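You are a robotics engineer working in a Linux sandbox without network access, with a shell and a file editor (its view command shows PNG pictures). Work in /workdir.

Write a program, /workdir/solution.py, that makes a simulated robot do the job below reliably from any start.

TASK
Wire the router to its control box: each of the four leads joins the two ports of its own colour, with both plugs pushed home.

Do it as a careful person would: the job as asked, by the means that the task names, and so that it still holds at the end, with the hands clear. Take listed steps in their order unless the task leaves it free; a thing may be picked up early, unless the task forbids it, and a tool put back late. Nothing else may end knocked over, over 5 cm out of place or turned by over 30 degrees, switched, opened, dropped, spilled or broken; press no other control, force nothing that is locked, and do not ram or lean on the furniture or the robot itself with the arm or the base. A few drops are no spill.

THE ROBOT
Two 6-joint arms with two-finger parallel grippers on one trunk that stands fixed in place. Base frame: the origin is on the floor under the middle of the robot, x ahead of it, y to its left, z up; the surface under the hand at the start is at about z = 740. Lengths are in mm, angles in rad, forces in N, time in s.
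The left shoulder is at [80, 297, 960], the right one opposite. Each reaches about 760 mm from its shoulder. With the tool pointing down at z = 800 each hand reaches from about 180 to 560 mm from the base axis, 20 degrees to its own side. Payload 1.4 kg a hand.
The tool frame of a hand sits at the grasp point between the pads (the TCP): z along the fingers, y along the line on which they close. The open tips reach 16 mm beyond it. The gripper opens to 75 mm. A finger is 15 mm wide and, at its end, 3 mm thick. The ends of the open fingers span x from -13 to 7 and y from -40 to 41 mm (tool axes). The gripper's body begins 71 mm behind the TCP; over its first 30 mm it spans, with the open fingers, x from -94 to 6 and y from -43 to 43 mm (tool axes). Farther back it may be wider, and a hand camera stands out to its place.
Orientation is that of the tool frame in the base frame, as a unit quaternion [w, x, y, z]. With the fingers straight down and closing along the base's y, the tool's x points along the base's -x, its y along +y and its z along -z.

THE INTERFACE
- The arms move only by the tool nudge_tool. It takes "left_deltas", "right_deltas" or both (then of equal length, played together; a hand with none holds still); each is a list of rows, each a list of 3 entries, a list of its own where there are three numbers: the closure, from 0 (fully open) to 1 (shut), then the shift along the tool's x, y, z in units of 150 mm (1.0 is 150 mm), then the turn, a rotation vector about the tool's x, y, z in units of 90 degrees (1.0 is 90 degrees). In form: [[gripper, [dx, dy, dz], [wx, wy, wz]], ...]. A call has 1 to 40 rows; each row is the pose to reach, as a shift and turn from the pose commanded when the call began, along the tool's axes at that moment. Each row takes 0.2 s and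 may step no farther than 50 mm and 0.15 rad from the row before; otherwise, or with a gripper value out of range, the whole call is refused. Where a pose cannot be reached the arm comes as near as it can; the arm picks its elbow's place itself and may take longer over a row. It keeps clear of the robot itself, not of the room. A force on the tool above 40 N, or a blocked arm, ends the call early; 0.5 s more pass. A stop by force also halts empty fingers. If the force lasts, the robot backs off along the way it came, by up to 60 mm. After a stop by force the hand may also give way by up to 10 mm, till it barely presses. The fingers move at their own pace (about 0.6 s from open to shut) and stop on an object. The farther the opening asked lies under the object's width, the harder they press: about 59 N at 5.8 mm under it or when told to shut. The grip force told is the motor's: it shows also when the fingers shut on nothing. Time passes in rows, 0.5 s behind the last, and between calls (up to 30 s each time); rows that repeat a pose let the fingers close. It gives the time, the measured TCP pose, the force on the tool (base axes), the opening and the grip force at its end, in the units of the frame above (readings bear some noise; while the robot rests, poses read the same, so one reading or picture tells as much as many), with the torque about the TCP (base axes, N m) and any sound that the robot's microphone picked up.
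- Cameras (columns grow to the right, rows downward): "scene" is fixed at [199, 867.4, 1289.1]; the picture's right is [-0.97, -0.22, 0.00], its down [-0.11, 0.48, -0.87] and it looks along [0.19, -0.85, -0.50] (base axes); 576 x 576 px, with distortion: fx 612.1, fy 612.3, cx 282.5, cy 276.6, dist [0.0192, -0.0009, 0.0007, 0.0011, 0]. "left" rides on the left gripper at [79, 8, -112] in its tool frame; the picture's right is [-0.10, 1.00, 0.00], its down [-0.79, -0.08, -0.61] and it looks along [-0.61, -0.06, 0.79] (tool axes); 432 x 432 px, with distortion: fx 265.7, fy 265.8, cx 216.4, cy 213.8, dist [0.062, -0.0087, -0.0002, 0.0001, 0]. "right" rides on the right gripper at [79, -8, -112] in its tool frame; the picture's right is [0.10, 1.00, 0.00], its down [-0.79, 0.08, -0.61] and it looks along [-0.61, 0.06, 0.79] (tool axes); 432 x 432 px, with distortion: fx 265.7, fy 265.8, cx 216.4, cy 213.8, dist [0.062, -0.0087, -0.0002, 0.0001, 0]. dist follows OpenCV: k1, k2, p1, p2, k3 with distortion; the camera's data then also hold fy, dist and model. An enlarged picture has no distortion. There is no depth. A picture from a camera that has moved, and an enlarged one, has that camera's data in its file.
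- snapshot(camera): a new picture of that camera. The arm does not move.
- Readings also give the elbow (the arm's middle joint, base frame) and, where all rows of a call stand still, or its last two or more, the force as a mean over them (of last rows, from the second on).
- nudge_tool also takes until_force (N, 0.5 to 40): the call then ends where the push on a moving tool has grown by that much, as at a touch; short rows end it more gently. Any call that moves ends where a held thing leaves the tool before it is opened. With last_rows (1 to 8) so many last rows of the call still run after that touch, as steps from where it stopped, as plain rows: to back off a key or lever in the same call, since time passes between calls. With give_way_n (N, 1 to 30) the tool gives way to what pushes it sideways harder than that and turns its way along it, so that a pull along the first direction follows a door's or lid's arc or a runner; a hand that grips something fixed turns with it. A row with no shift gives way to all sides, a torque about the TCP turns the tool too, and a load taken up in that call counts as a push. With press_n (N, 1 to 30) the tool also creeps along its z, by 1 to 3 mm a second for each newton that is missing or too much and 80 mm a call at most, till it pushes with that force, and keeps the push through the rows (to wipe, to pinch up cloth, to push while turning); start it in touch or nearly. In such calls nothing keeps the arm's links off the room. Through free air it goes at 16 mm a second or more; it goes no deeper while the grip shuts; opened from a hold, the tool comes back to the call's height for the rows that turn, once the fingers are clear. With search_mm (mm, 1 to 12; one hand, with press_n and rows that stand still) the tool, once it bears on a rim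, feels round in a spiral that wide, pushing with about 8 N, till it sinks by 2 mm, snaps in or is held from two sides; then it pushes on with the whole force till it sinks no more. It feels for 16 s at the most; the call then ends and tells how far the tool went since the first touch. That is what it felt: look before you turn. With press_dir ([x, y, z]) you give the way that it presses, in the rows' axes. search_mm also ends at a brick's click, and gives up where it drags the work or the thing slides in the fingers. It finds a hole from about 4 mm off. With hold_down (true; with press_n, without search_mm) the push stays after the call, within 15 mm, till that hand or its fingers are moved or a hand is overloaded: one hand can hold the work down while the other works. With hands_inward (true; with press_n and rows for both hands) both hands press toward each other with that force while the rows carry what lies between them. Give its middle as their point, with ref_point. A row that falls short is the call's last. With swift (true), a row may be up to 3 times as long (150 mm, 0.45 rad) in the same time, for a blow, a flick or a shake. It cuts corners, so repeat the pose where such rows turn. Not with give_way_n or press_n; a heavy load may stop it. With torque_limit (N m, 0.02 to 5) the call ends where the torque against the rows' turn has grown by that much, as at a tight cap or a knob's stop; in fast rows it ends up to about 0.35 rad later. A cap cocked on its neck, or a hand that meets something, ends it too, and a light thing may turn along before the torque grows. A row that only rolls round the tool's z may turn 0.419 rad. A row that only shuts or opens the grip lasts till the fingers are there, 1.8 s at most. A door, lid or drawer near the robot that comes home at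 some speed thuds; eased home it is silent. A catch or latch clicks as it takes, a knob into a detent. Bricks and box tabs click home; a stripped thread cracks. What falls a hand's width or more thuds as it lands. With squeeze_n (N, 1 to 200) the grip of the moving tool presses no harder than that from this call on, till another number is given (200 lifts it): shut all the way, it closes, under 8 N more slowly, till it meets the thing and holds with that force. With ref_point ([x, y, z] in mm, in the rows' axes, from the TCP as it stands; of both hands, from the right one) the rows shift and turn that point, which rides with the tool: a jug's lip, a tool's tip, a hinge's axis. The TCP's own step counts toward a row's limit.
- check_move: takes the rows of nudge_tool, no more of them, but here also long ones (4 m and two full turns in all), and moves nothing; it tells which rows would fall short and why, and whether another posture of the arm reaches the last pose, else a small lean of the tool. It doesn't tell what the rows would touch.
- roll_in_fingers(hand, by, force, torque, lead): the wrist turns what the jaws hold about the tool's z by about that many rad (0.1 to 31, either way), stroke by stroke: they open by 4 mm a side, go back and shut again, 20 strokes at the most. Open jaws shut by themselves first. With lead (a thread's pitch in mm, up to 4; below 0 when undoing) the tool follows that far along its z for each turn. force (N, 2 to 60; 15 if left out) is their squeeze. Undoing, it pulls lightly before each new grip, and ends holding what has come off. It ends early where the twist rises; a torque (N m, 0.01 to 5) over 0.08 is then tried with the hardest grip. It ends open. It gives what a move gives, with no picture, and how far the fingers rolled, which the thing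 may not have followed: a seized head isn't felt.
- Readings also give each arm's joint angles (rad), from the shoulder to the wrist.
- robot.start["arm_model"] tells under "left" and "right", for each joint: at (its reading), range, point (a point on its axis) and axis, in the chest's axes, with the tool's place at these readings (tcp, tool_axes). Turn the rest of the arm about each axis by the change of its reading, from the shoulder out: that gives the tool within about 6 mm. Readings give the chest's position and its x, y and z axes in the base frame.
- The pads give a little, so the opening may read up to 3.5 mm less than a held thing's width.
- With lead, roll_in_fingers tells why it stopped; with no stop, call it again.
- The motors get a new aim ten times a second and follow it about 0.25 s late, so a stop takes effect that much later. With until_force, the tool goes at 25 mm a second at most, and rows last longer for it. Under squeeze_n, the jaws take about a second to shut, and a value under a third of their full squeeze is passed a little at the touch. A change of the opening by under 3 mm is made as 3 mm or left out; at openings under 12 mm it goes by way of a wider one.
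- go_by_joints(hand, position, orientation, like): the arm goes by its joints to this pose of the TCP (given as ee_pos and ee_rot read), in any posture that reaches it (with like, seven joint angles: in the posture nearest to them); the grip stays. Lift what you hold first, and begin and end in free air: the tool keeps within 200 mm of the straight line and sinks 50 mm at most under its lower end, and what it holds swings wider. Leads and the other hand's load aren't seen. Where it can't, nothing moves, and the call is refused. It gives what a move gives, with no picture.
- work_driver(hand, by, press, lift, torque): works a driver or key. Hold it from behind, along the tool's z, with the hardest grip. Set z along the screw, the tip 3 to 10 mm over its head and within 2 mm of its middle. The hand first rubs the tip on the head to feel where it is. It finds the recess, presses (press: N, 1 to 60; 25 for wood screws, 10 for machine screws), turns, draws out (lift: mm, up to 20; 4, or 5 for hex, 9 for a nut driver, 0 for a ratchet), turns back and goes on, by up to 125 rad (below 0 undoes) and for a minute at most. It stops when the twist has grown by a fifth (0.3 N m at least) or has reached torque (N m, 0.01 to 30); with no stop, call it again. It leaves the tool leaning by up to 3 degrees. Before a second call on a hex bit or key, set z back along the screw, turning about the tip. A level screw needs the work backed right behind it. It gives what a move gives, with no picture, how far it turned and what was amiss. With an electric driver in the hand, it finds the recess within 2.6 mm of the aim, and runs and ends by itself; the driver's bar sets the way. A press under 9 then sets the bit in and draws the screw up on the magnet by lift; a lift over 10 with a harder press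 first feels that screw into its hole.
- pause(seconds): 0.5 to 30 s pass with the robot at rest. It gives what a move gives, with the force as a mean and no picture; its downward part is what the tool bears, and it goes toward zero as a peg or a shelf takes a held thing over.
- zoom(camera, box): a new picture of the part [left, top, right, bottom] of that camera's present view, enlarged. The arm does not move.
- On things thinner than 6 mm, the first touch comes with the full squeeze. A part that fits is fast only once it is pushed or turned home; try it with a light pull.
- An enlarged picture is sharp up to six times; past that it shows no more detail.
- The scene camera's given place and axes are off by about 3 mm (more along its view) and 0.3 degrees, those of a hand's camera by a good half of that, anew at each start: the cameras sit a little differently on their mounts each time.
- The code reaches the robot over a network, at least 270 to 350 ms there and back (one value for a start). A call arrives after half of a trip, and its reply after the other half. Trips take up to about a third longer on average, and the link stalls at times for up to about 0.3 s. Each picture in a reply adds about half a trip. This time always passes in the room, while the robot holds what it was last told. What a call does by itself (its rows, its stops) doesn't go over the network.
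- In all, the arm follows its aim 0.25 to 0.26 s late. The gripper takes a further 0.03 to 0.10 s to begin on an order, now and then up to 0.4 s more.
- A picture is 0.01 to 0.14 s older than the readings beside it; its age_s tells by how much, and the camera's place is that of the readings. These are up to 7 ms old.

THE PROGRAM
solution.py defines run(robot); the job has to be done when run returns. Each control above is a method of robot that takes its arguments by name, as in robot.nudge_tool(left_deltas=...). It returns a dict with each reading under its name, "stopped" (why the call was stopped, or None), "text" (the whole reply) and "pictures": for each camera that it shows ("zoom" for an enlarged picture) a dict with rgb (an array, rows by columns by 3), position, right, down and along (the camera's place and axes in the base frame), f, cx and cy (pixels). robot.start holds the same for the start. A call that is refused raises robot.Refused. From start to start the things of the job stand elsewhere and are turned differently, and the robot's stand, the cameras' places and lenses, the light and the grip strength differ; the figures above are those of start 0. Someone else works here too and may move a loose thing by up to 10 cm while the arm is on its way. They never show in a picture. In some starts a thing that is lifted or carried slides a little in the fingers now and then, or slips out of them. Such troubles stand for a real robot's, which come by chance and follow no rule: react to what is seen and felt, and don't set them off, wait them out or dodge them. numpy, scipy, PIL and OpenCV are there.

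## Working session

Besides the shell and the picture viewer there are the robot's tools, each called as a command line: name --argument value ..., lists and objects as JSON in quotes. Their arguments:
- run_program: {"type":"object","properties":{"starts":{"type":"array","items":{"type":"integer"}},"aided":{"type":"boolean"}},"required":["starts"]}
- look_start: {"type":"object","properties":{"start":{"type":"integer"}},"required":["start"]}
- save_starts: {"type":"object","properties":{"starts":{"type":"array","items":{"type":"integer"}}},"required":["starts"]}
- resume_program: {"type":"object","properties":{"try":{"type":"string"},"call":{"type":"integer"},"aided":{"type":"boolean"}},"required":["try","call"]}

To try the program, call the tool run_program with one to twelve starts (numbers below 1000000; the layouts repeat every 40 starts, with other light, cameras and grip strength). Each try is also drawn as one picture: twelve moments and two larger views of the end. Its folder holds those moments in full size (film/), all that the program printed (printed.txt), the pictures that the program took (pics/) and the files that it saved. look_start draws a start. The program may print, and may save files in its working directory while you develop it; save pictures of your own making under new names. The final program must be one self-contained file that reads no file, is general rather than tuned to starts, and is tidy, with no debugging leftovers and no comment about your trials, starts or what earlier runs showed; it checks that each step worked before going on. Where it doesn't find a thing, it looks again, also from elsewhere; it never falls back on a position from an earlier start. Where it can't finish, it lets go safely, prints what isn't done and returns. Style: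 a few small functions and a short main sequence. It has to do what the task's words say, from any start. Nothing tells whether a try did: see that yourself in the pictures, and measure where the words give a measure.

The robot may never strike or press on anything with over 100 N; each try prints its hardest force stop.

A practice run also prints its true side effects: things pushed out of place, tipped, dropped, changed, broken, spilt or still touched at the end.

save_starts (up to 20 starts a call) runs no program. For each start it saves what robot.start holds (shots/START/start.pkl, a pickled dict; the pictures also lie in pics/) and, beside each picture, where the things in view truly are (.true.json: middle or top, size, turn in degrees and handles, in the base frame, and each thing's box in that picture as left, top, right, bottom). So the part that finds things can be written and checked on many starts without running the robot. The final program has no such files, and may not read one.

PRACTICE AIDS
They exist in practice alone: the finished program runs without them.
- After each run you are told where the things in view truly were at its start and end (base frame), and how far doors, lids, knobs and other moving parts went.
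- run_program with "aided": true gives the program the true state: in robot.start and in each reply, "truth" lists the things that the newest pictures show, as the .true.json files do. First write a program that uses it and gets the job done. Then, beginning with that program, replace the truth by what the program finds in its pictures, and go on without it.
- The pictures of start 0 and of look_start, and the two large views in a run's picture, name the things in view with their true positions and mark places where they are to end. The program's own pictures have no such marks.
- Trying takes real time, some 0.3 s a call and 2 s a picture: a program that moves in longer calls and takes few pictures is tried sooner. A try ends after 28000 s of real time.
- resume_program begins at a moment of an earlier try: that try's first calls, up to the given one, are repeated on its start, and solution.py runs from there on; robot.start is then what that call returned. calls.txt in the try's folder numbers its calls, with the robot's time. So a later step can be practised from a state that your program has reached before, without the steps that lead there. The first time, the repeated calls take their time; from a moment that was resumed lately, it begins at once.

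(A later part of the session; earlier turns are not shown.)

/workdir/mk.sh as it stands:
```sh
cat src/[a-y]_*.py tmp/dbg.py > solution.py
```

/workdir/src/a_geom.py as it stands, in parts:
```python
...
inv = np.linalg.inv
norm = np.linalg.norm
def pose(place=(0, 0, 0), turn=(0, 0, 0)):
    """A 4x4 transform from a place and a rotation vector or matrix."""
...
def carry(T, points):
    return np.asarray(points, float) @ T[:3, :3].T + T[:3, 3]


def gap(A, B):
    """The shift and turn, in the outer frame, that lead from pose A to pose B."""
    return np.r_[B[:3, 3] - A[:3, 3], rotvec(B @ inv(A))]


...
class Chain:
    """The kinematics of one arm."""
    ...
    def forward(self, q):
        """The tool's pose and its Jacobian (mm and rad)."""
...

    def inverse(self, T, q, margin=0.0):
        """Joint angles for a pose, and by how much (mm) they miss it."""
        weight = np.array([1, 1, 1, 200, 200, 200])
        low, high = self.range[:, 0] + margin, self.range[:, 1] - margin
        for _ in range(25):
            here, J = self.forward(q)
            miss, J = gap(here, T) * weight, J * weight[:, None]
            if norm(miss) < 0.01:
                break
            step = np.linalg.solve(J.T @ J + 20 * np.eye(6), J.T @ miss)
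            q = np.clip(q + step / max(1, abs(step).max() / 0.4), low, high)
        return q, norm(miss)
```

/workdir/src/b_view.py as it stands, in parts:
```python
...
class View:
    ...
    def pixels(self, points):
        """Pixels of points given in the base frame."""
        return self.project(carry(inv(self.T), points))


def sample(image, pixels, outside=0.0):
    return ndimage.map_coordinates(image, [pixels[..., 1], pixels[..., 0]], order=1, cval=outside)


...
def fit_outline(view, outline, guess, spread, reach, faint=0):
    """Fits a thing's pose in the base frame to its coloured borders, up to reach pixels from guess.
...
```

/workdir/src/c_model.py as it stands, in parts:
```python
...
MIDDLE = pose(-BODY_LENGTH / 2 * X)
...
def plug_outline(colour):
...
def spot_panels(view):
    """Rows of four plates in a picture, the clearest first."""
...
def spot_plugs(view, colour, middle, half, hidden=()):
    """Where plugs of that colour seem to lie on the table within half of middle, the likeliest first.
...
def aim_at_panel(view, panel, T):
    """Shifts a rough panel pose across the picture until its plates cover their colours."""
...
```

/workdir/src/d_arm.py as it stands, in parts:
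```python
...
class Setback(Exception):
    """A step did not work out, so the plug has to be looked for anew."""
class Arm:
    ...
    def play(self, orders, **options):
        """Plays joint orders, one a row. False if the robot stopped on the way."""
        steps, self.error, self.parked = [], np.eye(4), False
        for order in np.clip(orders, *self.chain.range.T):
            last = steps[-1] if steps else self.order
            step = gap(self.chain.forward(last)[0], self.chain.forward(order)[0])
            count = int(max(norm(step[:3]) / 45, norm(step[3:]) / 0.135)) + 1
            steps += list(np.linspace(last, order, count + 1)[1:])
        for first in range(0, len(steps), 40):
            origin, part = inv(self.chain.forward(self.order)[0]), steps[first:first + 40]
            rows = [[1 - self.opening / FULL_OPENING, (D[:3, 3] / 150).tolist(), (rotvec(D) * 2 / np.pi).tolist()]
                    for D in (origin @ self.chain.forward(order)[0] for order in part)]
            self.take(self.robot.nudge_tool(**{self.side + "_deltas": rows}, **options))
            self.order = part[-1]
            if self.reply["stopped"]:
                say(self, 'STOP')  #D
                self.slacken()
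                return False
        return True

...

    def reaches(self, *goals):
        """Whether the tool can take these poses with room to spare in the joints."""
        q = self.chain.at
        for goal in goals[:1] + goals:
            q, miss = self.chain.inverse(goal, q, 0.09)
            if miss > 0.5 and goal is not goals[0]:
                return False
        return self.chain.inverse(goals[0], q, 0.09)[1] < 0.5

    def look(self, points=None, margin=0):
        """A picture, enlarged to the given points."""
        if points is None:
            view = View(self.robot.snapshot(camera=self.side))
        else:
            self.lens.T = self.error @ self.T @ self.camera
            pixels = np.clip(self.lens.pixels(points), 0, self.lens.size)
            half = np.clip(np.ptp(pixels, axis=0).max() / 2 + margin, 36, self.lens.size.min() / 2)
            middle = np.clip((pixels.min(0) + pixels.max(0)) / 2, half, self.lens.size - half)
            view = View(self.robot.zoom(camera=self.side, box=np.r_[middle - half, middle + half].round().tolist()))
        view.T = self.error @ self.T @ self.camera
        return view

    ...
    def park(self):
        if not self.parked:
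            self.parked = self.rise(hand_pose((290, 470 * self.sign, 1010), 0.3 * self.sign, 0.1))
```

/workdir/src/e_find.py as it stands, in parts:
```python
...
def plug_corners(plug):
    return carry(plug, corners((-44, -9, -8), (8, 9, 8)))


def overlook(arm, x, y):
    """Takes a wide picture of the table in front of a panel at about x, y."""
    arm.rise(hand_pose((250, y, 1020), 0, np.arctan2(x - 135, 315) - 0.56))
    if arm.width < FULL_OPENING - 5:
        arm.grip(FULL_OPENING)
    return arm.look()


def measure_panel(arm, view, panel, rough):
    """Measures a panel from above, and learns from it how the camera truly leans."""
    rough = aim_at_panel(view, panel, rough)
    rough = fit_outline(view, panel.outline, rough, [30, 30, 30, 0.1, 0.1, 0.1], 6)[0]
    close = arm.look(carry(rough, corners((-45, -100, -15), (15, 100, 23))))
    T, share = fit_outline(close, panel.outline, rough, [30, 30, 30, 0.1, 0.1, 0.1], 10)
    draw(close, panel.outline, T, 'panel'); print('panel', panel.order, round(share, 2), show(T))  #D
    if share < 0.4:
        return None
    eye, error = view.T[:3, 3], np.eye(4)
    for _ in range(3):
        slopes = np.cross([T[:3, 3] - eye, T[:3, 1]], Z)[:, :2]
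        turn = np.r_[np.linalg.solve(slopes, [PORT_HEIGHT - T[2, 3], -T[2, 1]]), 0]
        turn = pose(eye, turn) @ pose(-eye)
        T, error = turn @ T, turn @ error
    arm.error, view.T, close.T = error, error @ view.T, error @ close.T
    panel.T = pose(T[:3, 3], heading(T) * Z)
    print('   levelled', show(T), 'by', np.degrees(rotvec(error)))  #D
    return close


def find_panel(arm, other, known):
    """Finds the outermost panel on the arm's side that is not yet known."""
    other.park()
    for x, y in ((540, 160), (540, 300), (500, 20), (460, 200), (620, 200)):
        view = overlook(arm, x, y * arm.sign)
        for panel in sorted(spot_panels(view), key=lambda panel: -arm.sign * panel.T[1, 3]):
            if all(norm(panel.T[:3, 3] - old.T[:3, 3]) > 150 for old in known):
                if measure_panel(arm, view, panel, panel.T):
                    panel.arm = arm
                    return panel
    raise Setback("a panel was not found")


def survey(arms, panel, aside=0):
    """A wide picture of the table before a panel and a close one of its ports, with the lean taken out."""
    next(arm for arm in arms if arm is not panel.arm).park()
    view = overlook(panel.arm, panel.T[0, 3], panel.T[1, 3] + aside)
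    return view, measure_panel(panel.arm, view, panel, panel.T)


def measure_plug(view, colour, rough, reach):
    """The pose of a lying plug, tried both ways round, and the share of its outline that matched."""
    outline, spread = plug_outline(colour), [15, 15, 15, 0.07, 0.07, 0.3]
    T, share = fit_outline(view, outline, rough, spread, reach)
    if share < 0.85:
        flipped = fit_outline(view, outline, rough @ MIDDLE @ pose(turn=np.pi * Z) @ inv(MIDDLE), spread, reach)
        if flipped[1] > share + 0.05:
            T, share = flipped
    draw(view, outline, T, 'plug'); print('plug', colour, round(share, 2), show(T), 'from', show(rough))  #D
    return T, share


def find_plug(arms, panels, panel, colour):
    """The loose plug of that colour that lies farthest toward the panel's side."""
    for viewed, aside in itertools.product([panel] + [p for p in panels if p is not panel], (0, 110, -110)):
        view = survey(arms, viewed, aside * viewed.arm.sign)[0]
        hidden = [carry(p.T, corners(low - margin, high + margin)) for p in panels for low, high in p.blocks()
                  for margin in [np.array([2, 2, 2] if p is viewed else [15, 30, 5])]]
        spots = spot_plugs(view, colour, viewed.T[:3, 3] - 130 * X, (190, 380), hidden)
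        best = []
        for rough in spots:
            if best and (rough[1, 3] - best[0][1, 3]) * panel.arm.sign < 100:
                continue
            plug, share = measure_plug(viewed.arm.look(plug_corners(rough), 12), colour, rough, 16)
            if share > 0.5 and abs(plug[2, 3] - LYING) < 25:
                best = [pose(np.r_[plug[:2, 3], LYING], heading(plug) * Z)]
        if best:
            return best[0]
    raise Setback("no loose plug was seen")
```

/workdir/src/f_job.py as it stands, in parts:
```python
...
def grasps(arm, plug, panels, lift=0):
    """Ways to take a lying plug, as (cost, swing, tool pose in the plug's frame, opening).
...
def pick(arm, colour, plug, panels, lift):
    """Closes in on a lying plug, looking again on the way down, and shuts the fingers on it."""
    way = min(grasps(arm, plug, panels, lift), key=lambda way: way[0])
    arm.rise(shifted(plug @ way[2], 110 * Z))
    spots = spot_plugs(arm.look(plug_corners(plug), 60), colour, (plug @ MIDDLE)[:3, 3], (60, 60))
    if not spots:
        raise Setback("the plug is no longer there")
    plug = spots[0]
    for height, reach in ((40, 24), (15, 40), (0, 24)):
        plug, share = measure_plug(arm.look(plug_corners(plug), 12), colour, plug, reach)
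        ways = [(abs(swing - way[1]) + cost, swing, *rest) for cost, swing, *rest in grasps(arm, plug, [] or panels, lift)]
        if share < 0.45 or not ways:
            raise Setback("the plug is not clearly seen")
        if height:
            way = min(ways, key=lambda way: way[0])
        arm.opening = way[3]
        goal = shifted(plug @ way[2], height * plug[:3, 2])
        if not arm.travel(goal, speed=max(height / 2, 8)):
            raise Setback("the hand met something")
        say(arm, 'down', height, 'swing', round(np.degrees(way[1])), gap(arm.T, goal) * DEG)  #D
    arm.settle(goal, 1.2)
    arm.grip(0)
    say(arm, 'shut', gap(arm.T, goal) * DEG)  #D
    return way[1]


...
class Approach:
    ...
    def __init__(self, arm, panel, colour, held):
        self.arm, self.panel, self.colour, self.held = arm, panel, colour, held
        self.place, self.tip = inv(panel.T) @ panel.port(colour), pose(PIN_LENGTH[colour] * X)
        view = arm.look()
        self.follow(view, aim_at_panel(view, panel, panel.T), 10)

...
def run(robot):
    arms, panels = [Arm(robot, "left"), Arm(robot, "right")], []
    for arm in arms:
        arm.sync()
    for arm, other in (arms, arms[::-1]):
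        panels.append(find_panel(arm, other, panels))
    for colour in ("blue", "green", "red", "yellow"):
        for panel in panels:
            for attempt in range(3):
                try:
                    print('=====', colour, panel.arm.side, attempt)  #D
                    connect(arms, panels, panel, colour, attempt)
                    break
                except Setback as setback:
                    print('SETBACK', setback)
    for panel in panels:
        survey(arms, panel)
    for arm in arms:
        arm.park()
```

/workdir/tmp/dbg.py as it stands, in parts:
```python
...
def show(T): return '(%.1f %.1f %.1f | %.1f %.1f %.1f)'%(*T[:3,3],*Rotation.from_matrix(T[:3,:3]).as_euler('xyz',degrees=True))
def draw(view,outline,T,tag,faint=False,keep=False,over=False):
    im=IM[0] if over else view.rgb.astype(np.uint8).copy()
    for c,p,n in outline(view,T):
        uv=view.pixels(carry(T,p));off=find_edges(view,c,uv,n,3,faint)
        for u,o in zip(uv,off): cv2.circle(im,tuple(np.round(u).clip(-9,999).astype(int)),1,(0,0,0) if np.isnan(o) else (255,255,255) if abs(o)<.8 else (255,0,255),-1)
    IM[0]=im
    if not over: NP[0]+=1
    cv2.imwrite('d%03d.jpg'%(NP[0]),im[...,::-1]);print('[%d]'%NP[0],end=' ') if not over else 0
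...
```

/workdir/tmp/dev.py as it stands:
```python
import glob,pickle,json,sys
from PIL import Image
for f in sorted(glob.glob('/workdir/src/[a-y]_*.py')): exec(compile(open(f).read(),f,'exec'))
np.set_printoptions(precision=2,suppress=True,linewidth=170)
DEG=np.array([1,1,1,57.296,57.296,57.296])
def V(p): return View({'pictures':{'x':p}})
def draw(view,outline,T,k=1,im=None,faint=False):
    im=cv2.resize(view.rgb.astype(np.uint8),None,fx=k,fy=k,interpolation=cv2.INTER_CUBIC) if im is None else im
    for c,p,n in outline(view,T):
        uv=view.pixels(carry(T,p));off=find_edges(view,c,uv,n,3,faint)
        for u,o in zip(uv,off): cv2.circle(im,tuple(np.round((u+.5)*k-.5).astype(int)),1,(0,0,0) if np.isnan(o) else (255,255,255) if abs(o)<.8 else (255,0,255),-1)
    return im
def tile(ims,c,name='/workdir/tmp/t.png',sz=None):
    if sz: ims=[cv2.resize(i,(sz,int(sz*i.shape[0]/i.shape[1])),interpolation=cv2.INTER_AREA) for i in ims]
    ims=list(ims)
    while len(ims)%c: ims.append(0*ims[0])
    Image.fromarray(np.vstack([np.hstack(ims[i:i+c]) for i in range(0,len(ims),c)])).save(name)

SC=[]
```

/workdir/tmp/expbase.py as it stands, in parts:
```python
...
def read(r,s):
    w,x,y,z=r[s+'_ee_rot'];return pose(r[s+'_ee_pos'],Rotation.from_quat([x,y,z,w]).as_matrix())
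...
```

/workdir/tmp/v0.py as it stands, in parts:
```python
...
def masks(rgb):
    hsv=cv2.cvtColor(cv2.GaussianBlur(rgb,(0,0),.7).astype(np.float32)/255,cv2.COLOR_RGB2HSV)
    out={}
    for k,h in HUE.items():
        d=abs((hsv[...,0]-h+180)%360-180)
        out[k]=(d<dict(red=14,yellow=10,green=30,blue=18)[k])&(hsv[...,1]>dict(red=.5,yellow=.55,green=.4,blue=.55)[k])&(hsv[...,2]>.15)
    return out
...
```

```bash
cd /workdir; python3 - <<'E'
exec(open('/workdir/tmp/dev.py').read())
st=pickle.load(open(f'/workdir/shots/0/start.pkl','rb'))
c=Chain(st,'left')
for e in(.1,.2,.25,.3,.5): 
    print(e,np.linalg.det(c.forward(np.array([.6,1.1,e,1.1,1.1,-.8]))[1]).round())
print(c.points,c.at)
E
```

```text
0.1 -4293188.0
0.2 -1258353.0
0.25 301612.0
0.3 1876803.0
0.5 8127967.0
[[  59.9  300.1  918.9]
 [  79.6  296.8  959.8]
 [  99.5  293.5 1223. ]
 [ 348.1  252.2 1234.4]
 [ 387.4  245.7 1160.6]
 [ 348.6  252.3 1125.1]] [0.16 0.08 1.69 1.37 1.58 0.16]
```

```bash
cd /workdir; cat > tmp/rep.py <<'E'
def rep(f,a,b):
    p='/workdir/src/'+f;s=open(p).read()
    assert s.count(a)==1,(f,s.count(a),a)
    open(p,'w').write(s.replace(a,b))
def cut(f,a,z,b):
    p='/workdir/src/'+f;s=open(p).read()
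    i=s.index(a);j=s.index(z,i+1) if z else len(s)
    open(p,'w').write(s[:i]+b+s[j:])
E
python3 - <<'E'
exec(open('/workdir/tmp/rep.py').read())
cut('a_geom.py','    def inverse(self',None,'''    def inverse(self, T, q, margin=0.0):
        """Joint angles for a pose, and by how much (mm) they miss it.

        With a margin, the joints stay that far from their stops and the elbow stays bent.
        """
        weight = np.array([1, 1, 1, 200, 200, 200])
        low, high = self.range[:, 0] + margin, self.range[:, 1] - margin
        low[2] += 0.38 * (margin > 0)
        for _ in range(30):
            here, J = self.forward(q)
            miss, J = gap(here, T) * weight, J * weight[:, None]
            pull = J.T @ miss
            J[:, (q <= low) & (pull < 0) | (q >= high) & (pull > 0)] = 0
            step = np.linalg.solve(J.T @ J + 20 * np.eye(6), J.T @ miss)
            q, last = np.clip(q + step / max(1, abs(step).max() / 0.3), low, high), q
            if abs(q - last).max() < 2e-5:
                break
        return q, norm(miss)
''')
cut('d_arm.py','    def reaches(self','    def look(','''    def reaches(self, *goals):
        """Whether the tool can take these poses with room to spare in the joints."""
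        q = self.chain.at
        for goal in goals:
            q, miss = self.chain.inverse(goal, q, 0.09)
            if miss > 0.5:
                return False
        return True

''')
rep('d_arm.py','''            step = gap(self.chain.forward(last)[0], self.chain.forward(order)[0])
            count = int(max(norm(step[:3]) / 45, norm(step[3:]) / 0.135)) + 1
''','''            step = self.chain.forward((last + order) / 2)[1] @ (order - last)
            count = int(max(norm(step[:3]) / 46, norm(step[3:]) / 0.135, abs(order - last).max() / 0.25)) + 1
''')
cut('e_find.py','def find_panel(','def survey(','''def find_panels(arms):
    """Both panels, the left one first."""
    panels = []
    for x, y, (arm, other) in ((x, y, pair) for x, y in ((650, 170), (560, 60), (650, 320), (480, 200))
                               for pair in (arms, arms[::-1])):
        other.park()
        view = overlook(arm, x, y * arm.sign)
        for panel in spot_panels(view):
            if all(norm(panel.T[:3, 3] - known.T[:3, 3]) > 150 for known in panels):
                if measure_panel(arm, view, panel):
                    panels.append(panel)
        if len(panels) == 2:
            panels.sort(key=lambda panel: -panel.T[1, 3])
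            panels[0].arm, panels[1].arm = arms
            return panels
    raise Setback("the two rows of ports were not found")


''')
rep('e_find.py','def measure_panel(arm, view, panel, rough):','def measure_panel(arm, view, panel):')
rep('e_find.py','aim_at_panel(view, panel, rough)','aim_at_panel(view, panel, panel.T)')
rep('e_find.py','view, panel, panel.T)\n\n\ndef measure_plug','view, panel)\n\n\ndef measure_plug')
rep('e_find.py','arm.error, view.T, close.T = error, error @ view.T, error @ close.T','arm.error, view.T, close.T = error @ arm.error, error @ view.T, error @ close.T')
cut('e_find.py','def measure_plug(','def find_plug(','''def measure_plug(view, colour, rough):
    """The pose of a lying plug, and the share of its outline and of its sleeve that is seen."""
    best, sleeve = (rough, 0), np.linspace(-36, -46, 6)[:, None] * X
    for guess in (rough, rough @ MIDDLE @ pose(turn=np.pi * Z) @ inv(MIDDLE)):
        reach = 8 * view.f[0] / norm(guess[:3, 3] - view.T[:3, 3])
        T, share = fit_outline(view, plug_outline(colour), guess, [15, 15, 15, 0.07, 0.07, 0.3], reach)
        share *= 0.5 + 0.5 * sample(view.masks[colour], view.pixels(carry(T, sleeve))).mean()
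        best = max(best, (T, share), key=lambda fit: fit[1])
        if share > 0.6:
            break
    draw(view, plug_outline(colour), best[0], 'plug'); print('plug', colour, round(best[1], 2), show(best[0]), 'from', show(rough))  #D
    return best


''')
rep('e_find.py','12), colour, rough, 16)','12), colour, rough)')
cut('f_job.py','    spots = spot_plugs(arm.look','        if share < 0.45','''    view = arm.look(plug_corners(plug), 55)
    spots = spot_plugs(view, colour, (plug @ MIDDLE)[:3, 3], (60, 60))
    if not spots:
        raise Setback("the plug is no longer there")
    plug = spots[0]
    for height in (45, 15, 0):
        plug, share = measure_plug(view if height == 45 else arm.look(plug_corners(plug), 25), colour, plug)
        ways = [(abs(swing - way[1]) + cost, swing, *rest) for cost, swing, *rest in grasps(arm, plug, [] or panels, lift)]
''')
rep('f_job.py','''    for arm, other in (arms, arms[::-1]):
        panels.append(find_panel(arm, other, panels))
''','''    panels = find_panels(arms)
''')
E
sh mk.sh
```

```text
(no output)
```

run_program --starts '[0]'

```text
start 0: the program ran to its end; ended at 1134 s after 726 calls; force stops 1, the hardest at 40 N; side effects: none; picture: runs/013_start0/film.png
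truly, at the start (base frame, mm): yellow lead middle [353.0, 66.0, 744.0]; yellow plug middle [346.0, 326.0, 748.0], turned 3.0 degrees; yellow plug middle [347.0, -193.0, 748.0], turned 178.0 degrees; red lead middle [365.0, 166.0, 744.0]; red plug middle [347.0, 423.0, 748.0], turned 2.0 degrees; red plug middle [372.0, -92.0, 748.0], turned 178.0 degrees; green lead middle [412.0, 136.0, 743.0]; green plug middle [412.0, 398.0, 748.0], turned 0.0 degrees; green plug middle [414.0, -126.0, 748.0], turned -180.0 degrees; blue lead middle [488.0, 168.0, 743.0]; blue plug middle [494.0, 429.0, 748.0], turned -1.0 degrees; blue plug middle [484.0, -93.0, 748.0], turned 179.0 degrees; side slat middle [460.0, -406.0, 763.0], turned 0.0 degrees; side slat middle [460.0, -368.0, 763.0], turned 0.0 degrees; side slat middle [460.0, -330.0, 763.0], turned 0.0 degrees; short divider middle [480.0, -275.0, 789.0], turned 0.0 degrees
truly, at the end (base frame, mm): yellow lead middle [441.0, 115.0, 775.0]; yellow plug middle [523.0, 322.0, 785.0], turned -89.0 degrees; yellow plug middle [520.0, -89.0, 785.0], turned -91.0 degrees; red lead middle [397.0, 165.0, 760.0]; red plug middle [523.0, 277.0, 785.0], turned -90.0 degrees; red plug middle [523.0, 49.0, 785.0], turned -90.0 degrees; green lead middle [400.0, 97.0, 758.0]; green plug middle [525.0, 231.0, 785.0], turned -90.0 degrees; green plug middle [518.0, -43.0, 783.0], turned -91.0 degrees; blue lead middle [429.0, 186.0, 759.0]; blue plug middle [524.0, 369.0, 785.0], turned -90.0 degrees; blue plug middle [524.0, 3.0, 785.0], turned -91.0 degrees; handle bar middle [362.0, -590.0, 749.0], turned -90.0 degrees; side slat middle [460.0, -406.0, 763.0], turned 0.0 degrees; side slat middle [460.0, -368.0, 763.0],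 turned 0.0 degrees; side slat middle [460.0, -330.0, 763.0], turned 0.0 degrees
locked (hand on something outside); the commanded pose is now the measured one 
[302] 1064s r tip (7.6 0.1 0.3 | 0.5 -0.2 -0.1) shares 0.47 0.78 slip (0.3 -0.1 -0.2 | -0.4 0.2 -0.0) F [ 2.  2. -0.] w 14.7 stopped in row 16 (right hand): the arm was blocked (hand on something outside); the commanded pose is now the measured one 
   force 28
1069s r STOP F [ 3.  4. -0.] w 14.7 stopped in row 17 (right hand): the arm was blocked (hand on something outside); the commanded pose is now the measured one 
[303] 1069s r tip (7.7 0.1 0.3 | 0.7 -0.3 -0.0) shares 0.45 0.81 slip (0.6 -0.1 -0.3 | -0.2 0.2 0.1) F [ 3.  4. -0.] w 14.7 stopped in row 17 (right hand): the arm was blocked (hand on something outside); the commanded pose is now the measured one 
   force 31
1074s r STOP F [ 2.  2. -0.] w 14.7 stopped in row 16 (right hand): the arm was blocked (hand on something outside); the commanded pose is now the measured one 
[304] 1074s r tip (7.7 0.1 0.3 | 0.8 -0.5 -0.1) shares 0.46 0.84 slip (0.2 -0.1 -0.2 | -0.3 0.4 0.0) F [ 2.  2. -0.] w 14.7 stopped in row 16 (right hand): the arm was blocked (hand on something outside); the commanded pose is now the measured one 
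   force 34
SETBACK the plug does not go in
===== yellow right 2
[305] panel ('red', 'blue', 'green', 'yellow') 0.89 (538.8 -3.7 795.6 | 3.3 -0.7 -1.1)
   levelled (531.3 -21.5 785.0 | 0.0 0.7 -1.1) by [-3.3  1.4  0. ]
[306] panel ('red', 'blue', 'green', 'yellow') 0.6 (546.6 -9.6 802.6 | 2.7 -1.2 -1.4)
   levelled (537.6 -24.1 785.0 | -0.0 0.4 -1.4) by [-2.7  1.7  0. ]
[307] panel ('red', 'blue', 'green', 'yellow') 0.75 (533.2 -3.0 787.9 | 3.6 -0.2 -1.1)
   levelled (526.8 -22.1 785.0 | 0.0 1.0 -1.1) by [-3.6  1.2  0. ]
[308] panel ('blue', 'yellow', 'red', 'green') 0.89 (540.2 308.5 783.7 | 1.9 0.3 0.0)
   levelled (541.1 298.3 785.0 | 0.0 0.2 0.0) by [-1.9 -0.2  0. ]
[309] panel ('blue', 'yellow', 'red', 'green') 0.73 (533.0 309.5 774.8 | 2.0 1.3 0.1)
   levelled (538.0 298.3 785.0 | -0.0 0.4 0.0) by [-2.  -0.9  0. ]
[310] panel ('blue', 'yellow', 'red', 'green') 0.69 (545.8 303.9 790.4 | 1.2 -0.5 -0.2)
   levelled (543.3 297.5 785.0 | 0.0 -0.1 -0.2) by [-1.2  0.5  0. ]
SETBACK no loose plug was seen
[311] panel ('blue', 'yellow', 'red', 'green') 0.89 (540.0 310.3 783.8 | 1.8 0.3 0.2)
   levelled (540.9 300.5 785.0 | -0.0 0.2 0.2) by [-1.8 -0.1  0. ]
[312] panel ('red', 'blue', 'green', 'yellow') 0.89 (539.4 -4.1 794.8 | 3.2 -0.6 -1.1)
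   levelled (532.5 -21.2 785.0 | 0.0 0.7 -1.1) by [-3.2  1.3  0. ]
```

```bash
cd /workdir; R=runs/013_start0; cat > tmp/log.sh <<'E'
sed -e 's/stopped in row \([0-9]*\) ([a-z]* hand): the arm was blocked[^;]*; the commanded pose is now the measured one/BLK\1/' -e 's/shares //' $1/printed.txt | grep -v -e levelled -e STOP | awk '/^   force/{printf " f%s",$2;next}{printf "\n%s",$0}' | cut -c1-150
E
sh tmp/log.sh $R | sed -e 's/slip ([^)]*) //' | head -130
```

```text
[1] panel ('blue', 'yellow', 'red', 'green') 0.94 (547.5 303.8 792.2 | 0.9 -1.1 0.1)
[2] panel ('red', 'blue', 'green', 'yellow') 0.95 (543.1 -21.3 786.1 | -0.2 -0.4 -0.1)
===== blue left 0
[3] panel ('blue', 'yellow', 'red', 'green') 1.0 (539.3 310.0 782.5 | 1.8 0.2 0.1)
[4] plug blue 0.99 (498.8 446.6 744.1 | 2.5 -0.3 89.3) from (495.2 448.5 748.0 | 0.0 0.0 90.0)
costs {'left': 8, 'right': np.float64(inf)}
[5] plug blue 1.0 (492.5 451.8 746.8 | 0.3 -1.1 88.6) from (490.6 452.6 748.0 | 0.0 0.0 90.0)
27s l down 45 swing -8 [ 0.1  0.   1.9  0.  -0.2 -0.1] F [ 2. -0.  3.] w 32.0  
[6] plug blue 1.0 (492.8 449.0 747.5 | 0.6 -1.8 88.8) from (492.5 451.8 746.8 | 0.3 -1.1 88.6)
30s l down 15 swing -8 [-0.7 -0.  -0.5  0.6 -0.2  0.2] F [0. 2. 4.] w 32.0  
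[7] plug blue 0.99 (493.9 445.5 747.5 | 0.6 -2.2 88.7) from (492.8 449.0 747.5 | 0.6 -1.8 88.8)
33s l down 0 swing -8 [ 0.3  0.2  0.3  0.5 -0.1  0. ] F [-1.  1.  3.] w 32.0  
35s l shut [0.1 0.1 0.2 0.  0.1 0.2] F [2. 0. 4.] w 17.1  
[8] held 0.74 (-0.3 0.7 0.9 | -1.3 -0.2 0.2)
[9] [10] held 0.74 (-1.4 0.9 1.3 | -1.6 0.1 0.6)
[11] 46s l tip (-17.3 1.4 -0.6 | -0.4 -1.4 0.2) 0.33 0.79 F [-8. -0.  2.] w 17.1  
[12] 48s l tip (-3.8 2.2 1.6 | 0.2 -1.3 0.1) 0.38 0.71 F [-7.  0.  1.] w 17.1  
[13] [14] held 0.59 (-1.7 0.9 3.0 | -1.4 -3.2 0.7)
50s l tip (-3.8 0.4 2.3 | 0.3 -3.1 -0.2) 0.36 0.72 F [-7.  0.  1.] w 17.1  
[15] 53s l tip (-2.7 -0.3 -0.1 | -0.0 -0.4 -0.2) 0.35 0.71 F [-7.  0.  1.] w 17.1  
[16] 55s l tip (3.8 0.1 2.2 | 0.4 -1.1 -0.0) 0.40 0.72 F [-12.   0.   0.] w 17.1   f6
[17] 58s l tip (7.5 0.1 2.2 | 0.4 -1.5 0.1) 0.42 0.71 F [-18.   0.  -0.] w 17.1   f11
[18] [19] held 0.71 (-1.5 1.0 1.4 | -1.2 0.0 0.8)
60s l tip (8.3 0.3 -0.2 | 0.4 2.5 0.4) 0.42 0.77 F [-26.  -1.   0.] w 17.1   f16
[20] 64s l tip (8.4 0.3 -0.1 | 0.2 2.4 0.4) 0.42 0.77 F [ 2. -0. -1.] w 17.1 BLK5  f20
[21] 68s l tip (13.4 0.3 0.0 | 0.2 0.2 0.2) 0.45 0.79 F [ 1. -0. -3.] w 17.1 BLK16 snap f24
===== blue right 0
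[22] panel ('red', 'blue', 'green', 'yellow') 1.0 (537.9 -4.1 794.2 | 3.3 -0.5 -1.1)
[23] plug blue 0.96 (480.6 -87.8 743.7 | -2.9 -0.2 -76.8) from (474.6 -85.4 748.0 | 0.0 0.0 -80.0)
costs {'left': 10, 'right': 8}
[24] plug blue 1.0 (488.9 -81.5 748.5 | 2.4 -0.2 -77.3) from (494.4 -85.3 748.0 | 0.0 0.0 -70.0)
97s r down 45 swing 8 [ 8.6  3.3  5.3  0.1 -0.7 -0.5] F [-0.  0.  2.] w 31.5  
[25] plug blue 0.99 (485.8 -80.5 748.8 | 2.3 0.7 -76.8) from (488.9 -81.5 748.5 | 2.4 -0.2 -77.3)
100s r down 15 swing 8 [ 6.5  3.4  2.5 -0.   0.3 -0.4] F [-7. -7.  2.] w 31.5  
[26] plug blue 0.98 (485.4 -82.2 748.5 | 2.1 0.7 -76.9) from (485.8 -80.5 748.8 | 2.3 0.7 -76.8)
103s r down 0 swing 8 [ 9.7  4.4  2.8  0.8 -0.6 -0.3] F [-9. -7.  2.] w 31.5  
109s r shut [ 0.8 -1.1  0.2 -0.2 -0.1 -0.1] F [-7. -5.  2.] w 17.1  
[27] held 0.74 (-3.4 -1.6 1.5 | 1.0 0.3 -1.2)
[28] [29] held 0.67 (-2.5 -1.8 2.6 | 1.0 -3.3 -1.9)
[30] 120s r tip (-23.7 3.3 -1.0 | -0.3 -1.9 0.5) 0.50 0.74 F [-7. -6.  2.] w 17.1  
[31] 122s r tip (-7.9 -1.7 0.0 | 0.3 0.1 0.1) 0.50 0.74 F [-8. -7.  1.] w 17.1  
[32] 124s r tip (-4.1 0.8 0.1 | 0.1 0.0 0.3) 0.52 0.74 F [-8. -7. -0.] w 17.1  
[33] 126s r tip (-4.0 0.8 0.1 | 0.1 0.0 0.3) 0.53 0.75 F [-9. -6.  1.] w 17.1  
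[34] 128s r tip (-2.9 -0.5 -0.6 | 0.1 0.1 0.1) 0.53 0.72 F [-10.  -7.   1.] w 17.1  
[35] 130s r tip (-1.7 0.4 0.4 | 0.2 -0.1 0.2) 0.54 0.71 F [-10.  -8.   0.] w 17.1  
[36] 132s r tip (4.3 -0.3 2.0 | 0.0 -0.8 -0.3) 0.60 0.75 F [-8. -2.  1.] w 17.1   f6
[37] [38] held 0.75 (-3.2 -1.5 1.5 | 0.9 0.1 -0.9)
135s r tip (7.2 -0.1 0.1 | 0.1 2.2 0.5) 0.62 0.82 F [-16.  -5.  -0.] w 17.1   f11
[39] 138s r tip (9.0 -0.1 0.1 | 0.3 1.5 0.4) 0.62 0.77 F [-0.  1.  1.] w 17.1 BLK5  f16
[40] 143s r tip (13.2 -0.2 0.1 | 0.6 0.2 -0.1) 0.65 0.73 F [2. 4. 0.] w 17.1 BLK12 snap f20
===== green left 0
[41] panel ('blue', 'yellow', 'red', 'green') 0.97 (540.3 308.4 784.8 | 1.9 -0.1 0.1)
[42] plug green 1.0 (414.1 412.5 746.4 | 0.1 -0.7 90.9) from (412.4 412.2 748.0 | 0.0 0.0 90.0)
costs {'left': 0, 'right': np.float64(inf)}
[43] plug green 1.0 (410.4 420.8 747.1 | 0.1 -3.7 89.8) from (410.3 420.5 748.0 | 0.0 0.0 90.0)
173s l down 45 swing 0 [ 1.3  2.2  2.8  0.7  0.4 -0.8] F [-0. -0.  2.] w 30.2  
[44] plug green 0.98 (410.5 416.9 747.6 | 0.9 -3.1 89.9) from (410.4 420.8 747.1 | 0.1 -3.7 89.8)
176s l down 15 swing 0 [ 0.1  1.1  2.   0.2  0.3 -0.5] F [-6.  0.  3.] w 30.2  
[45] plug green 0.89 (411.1 414.8 748.0 | 0.2 -2.6 89.5) from (410.5 416.9 747.6 | 0.9 -3.1 89.9)
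179s l down 0 swing 0 [ 5.2  0.2  1.6 -0.2 -0.6 -0.9] F [2. 0. 4.] w 30.2  
182s l shut [-1.2  0.2  0.8 -0.1  0.4  0.1] F [-2. -1.  0.] w 15.0  
[46] held 0.75 (0.2 0.7 1.5 | 0.4 0.1 0.1)
[47] [48] held 0.41 (-0.6 0.3 4.1 | 0.5 -5.3 -0.5)
[49] [50] held 0.43 (-1.2 0.3 5.9 | -0.0 -8.6 -0.8)
193s l tip (-10.9 -4.2 3.0 | -0.5 -5.6 0.4) 0.41 0.57 F [-7.  0.  2.] w 15.0  
[51] 196s l tip (-6.2 0.3 2.0 | -0.1 -0.7 0.3) 0.40 0.60 F [-8.  1.  1.] w 15.0  
[52] 198s l tip (-2.6 -0.1 0.1 | 0.0 -0.1 0.2) 0.40 0.60 F [-9.  1.  1.] w 15.0  
[53] 201s l tip (0.8 -0.6 2.7 | 0.0 -0.3 -0.1) 0.42 0.60 F [-16.   1.   3.] w 15.0   f6
[54] 203s l tip (0.9 -0.5 2.7 | -0.2 -0.3 -0.1) 0.42 0.58 F [-21.   1.   2.] w 15.0   f11
[55] 208s l tip (-10.6 2.4 -2.5 | -0.2 -0.4 -0.0) 0.38 0.54 F [ 8. -0. -2.] w 15.0  
[56] [57] held 0.45 (-0.5 0.2 5.2 | 0.0 -7.8 -0.9)
210s l tip (-3.2 -1.1 4.6 | 0.1 -0.1 0.5) 0.43 0.63 F [-7.  2.  1.] w 15.0  
[58] 212s l tip (-1.6 -1.4 4.9 | 0.1 -0.5 0.3) 0.42 0.61 F [1. 0. 3.] w 15.0  
[59] [60] held 0.45 (-0.3 -0.1 3.3 | 0.2 -3.7 -1.3)
214s l tip (-3.0 -1.3 -1.4 | 0.4 4.0 -0.3) 0.42 0.63 F [ 0. -1.  2.] w 15.0  
[61] [62] held 0.41 (-0.4 -0.1 2.9 | 0.1 -2.7 -1.4)
217s l tip (-9.5 -0.0 -6.4 | -0.1 2.9 -0.4) 0.36 0.82 F [ 6. -2. -2.] w 15.0  
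[63] [64] held 0.54 (-0.6 -0.1 1.8 | -0.1 0.2 -1.5)
220s l tip (-5.2 -0.0 -0.9 | -0.5 3.4 -0.4) 0.42 0.71 F [ 7. -0. -2.] w 15.0  
[65] 222s l tip (-3.2 2.6 1.8 | 0.2 0.3 0.1) 0.41 0.79 F [ 7. -1. -2.] w 15.0  
[66] 224s l tip (-2.0 0.5 2.5 | 0.2 -0.2 -0.2) 0.43 0.80 F [2. 0. 2.] w 15.0  
[67] 226s l tip (-2.0 0.3 2.5 | 0.2 -0.1 -0.1) 0.43 0.72 F [-3.  2.  1.] w 15.0  
[68] 228s l tip (0.6 -0.5 4.9 | -0.0 -0.5 -0.1) 0.46 0.75 F [-6.  2.  1.] w 15.0  
[69] 232s l tip (0.8 -0.7 3.8 | -0.1 -0.8 0.2) 0.44 0.78 F [-14.   3.  -0.] w 15.0   f6
[70] 235s l tip (0.7 -0.7 3.8 | -0.1 -0.3 0.2) 0.46 0.80 F [-20.   2.   1.] w 15.0   f11
[71] 240s l tip (-8.6 1.7 -4.0 | 0.1 -0.2 0.3) 0.38 0.77 F [ 8. -1. -3.] w 15.0  
[72] 242s l tip (-2.1 0.8 2.2 | 0.0 -0.9 0.3) 0.42 0.80 F [-5.  1.  0.] w 15.0  
[73] 244s l tip (-2.4 0.9 1.2 | 0.1 -0.6 0.3) 0.42 0.75 F [-8.  2.  0.] w 15.0  
[74] 246s l tip (-3.0 0.1 -0.0 | -0.1 0.0 0.1) 0.41 0.78 F [-7.  1.  1.] w 15.0  
[75] 248s l tip (-0.5 -0.3 -1.3 | -0.1 -0.1 0.2) 0.41 0.70 F [-7.  0.  1.] w 15.0  
[76] 250s l tip (2.8 -1.1 0.2 | -0.1 -0.8 -0.1) 0.44 0.78 F [-11.   0.   0.] w 15.0   f6
[77] 253s l tip (8.5 -1.0 0.1 | -0.1 -1.3 0.1) 0.45 0.72 F [-16.   1.  -2.] w 15.0   f11
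[78] 255s l tip (9.5 -1.0 0.1 | -0.1 -1.3 0.0) 0.46 0.79 F [-21.   1.  -2.] w 15.0   f16
[79] 258s l tip (10.5 -1.0 0.1 | -0.1 -1.1 -0.0) 0.46 0.72 F [-27.   1.  -3.] w 15.0   f20
[80] 260s l tip (14.4 -0.9 0.2 | -0.2 -1.2 -0.3) 0.48 0.66 F [-1. -1.  1.] w 15.0 BLK5 snap f24
===== green right 0
[81] panel ('red', 'blue', 'green', 'yellow') 0.97 (538.9 -4.5 794.6 | 3.2 -0.7 -1.2)
[82] plug green 1.0 (412.4 -191.0 747.7 | 0.4 -0.6 -91.2) from (412.1 -193.3 748.0 | 0.0 0.0 -90.0)
costs {'left': 10, 'right': 15}
[83] plug green 0.98 (423.8 -198.3 751.0 | 1.2 -1.5 -89.9) from (422.7 -203.0 748.0 | 0.0 0.0 -90.0)
294s l down 45 swing 0 [ 1.3 -0.6 -2.9  0.1  0.2  0.2] F [ 1. -2.  3.] w 30.2  
[84] plug green 0.88 (425.0 -196.7 751.3 | 1.5 -1.3 -89.1) from (423.8 -198.3 751.0 | 1.2 -1.5 -89.9)
297s l down 15 swing 0 [ 1.7 -1.4 -2.  -0.4 -0.2  0.2] F [-2.  3.  2.] w 30.2  
[85] plug green 0.81 (424.6 -196.4 751.4 | 0.8 -0.7 -89.3) from (425.0 -196.7 751.3 | 1.5 -1.3 -89.1)
300s l down 0 swing 0 [ 1.4 -0.5 -2.  -0.1  0.1 -0.1] F [-10.  11.   2.] w 30.2  
306s l shut [-0.8 -0.7  1.8 -0.2 -0.2 -0.1] F [-9.  9.  2.] w 15.1  
[86] held 0.68 (0.8 0.5 2.0 | -0.5 -0.1 -0.6)
[87] [88] held 0.66 (0.7 0.4 2.0 | -0.9 0.0 -0.7)
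[89] 317s l tip (-14.2 -1.2 -0.0 | -0.4 -2.2 -0.1) 0.43 0.74 F [-8.  7.  0.] w 15.1  
[90] 319s l tip (-4.5 3.4 2.2 | 0.1 -1.1 0.1) 0.46 0.72 F [-9.  9.  0.] w 15.1  
[91] 321s l tip (-5.3 0.4 1.6 | -0.1 -0.1 -0.2) 0.44 0.72 F [-10.   9.   1.] w 15.1  
[92] 324s l tip (-2.3 -0.0 -1.5 | -0.1 -0.0 0.0) 0.44 0.75 F [-11.   9.   0.] w 15.1  
[93] 326s l tip (-2.4 0.2 -1.6 | -0.1 0.1 -0.1) 0.43 0.72 F [-10.   9.   1.] w 15.1  
[94] 328s l tip (-2.4 0.3 0.9 | 0.1 0.4 0.0) 0.45 0.74 F [-9. 10. -0.] w 15.1  
[95] 330s l tip (-2.4 0.3 0.9 | 0.1 0.3 -0.1) 0.45 0.67 F [ 3. -3.  0.] w 15.1  
[96] 332s l tip (-1.0 -1.1 1.5 | -0.2 -0.1 -0.0) 0.48 0.72 F [ 3. -2.  1.] w 15.0  
[97] 334s l tip (-1.9 -0.4 -0.9 | -0.1 -0.0 -0.1) 0.45 0.73 F [ 5. -5.  0.] w 15.0  
[98] 336s l tip (-1.9 -0.4 -1.1 | -0.1 -0.0 -0.1) 0.45 0.73 F [-6.  6. -2.] w 15.0  
[99] 340s l tip (0.7 -1.1 5.2 | 0.5 -0.0 -0.1) 0.53 0.68 F [-18.  11.   1.] w 15.0   f6
[100] 342s l tip (0.7 -1.2 5.1 | 0.4 0.0 -0.2) 0.52 0.77 F [-6. -7.  6.] w 15.0   f11
[101] 347s l tip (-9.6 5.0 -8.8 | 0.6 0.5 0.5) 0.37 0.74 F [ 8. -9. -1.] w 15.0  
[102] 349s l tip (-8.0 3.2 -0.3 | 0.2 -0.0 0.5) 0.41 0.75 F [-1.  1. -4.] w 15.0  
[103] 351s l tip (-2.7 -1.6 9.0 | -0.4 -0.8 0.1) 0.53 0.71 F [-5.  5. -1.] w 15.0  
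[104] 353s l tip (-5.3 0.2 5.3 | -0.1 -0.3 0.0) 0.48 0.72 F [-2.  3.  1.] w 15.0  
[105] [106] held 0.59 (0.3 0.7 2.3 | -0.7 0.0 -0.0)
355s l tip (-2.2 -3.7 6.8 | -0.2 -0.4 0.4) 0.53 0.77 F [-1.  0.  1.] w 15.0  
[107] 358s l tip (-7.8 1.3 -7.1 | 0.6 0.4 0.1) 0.37 0.67 F [ 6. -8. -1.] w 15.0  
[108] [109] held 0.66 (0.4 0.7 2.2 | -0.6 -0.1 0.2)
360s l tip (-7.4 1.9 -6.8 | 0.5 0.6 0.1) 0.38 0.74 F [-0. -1. -5.] w 15.0  
```

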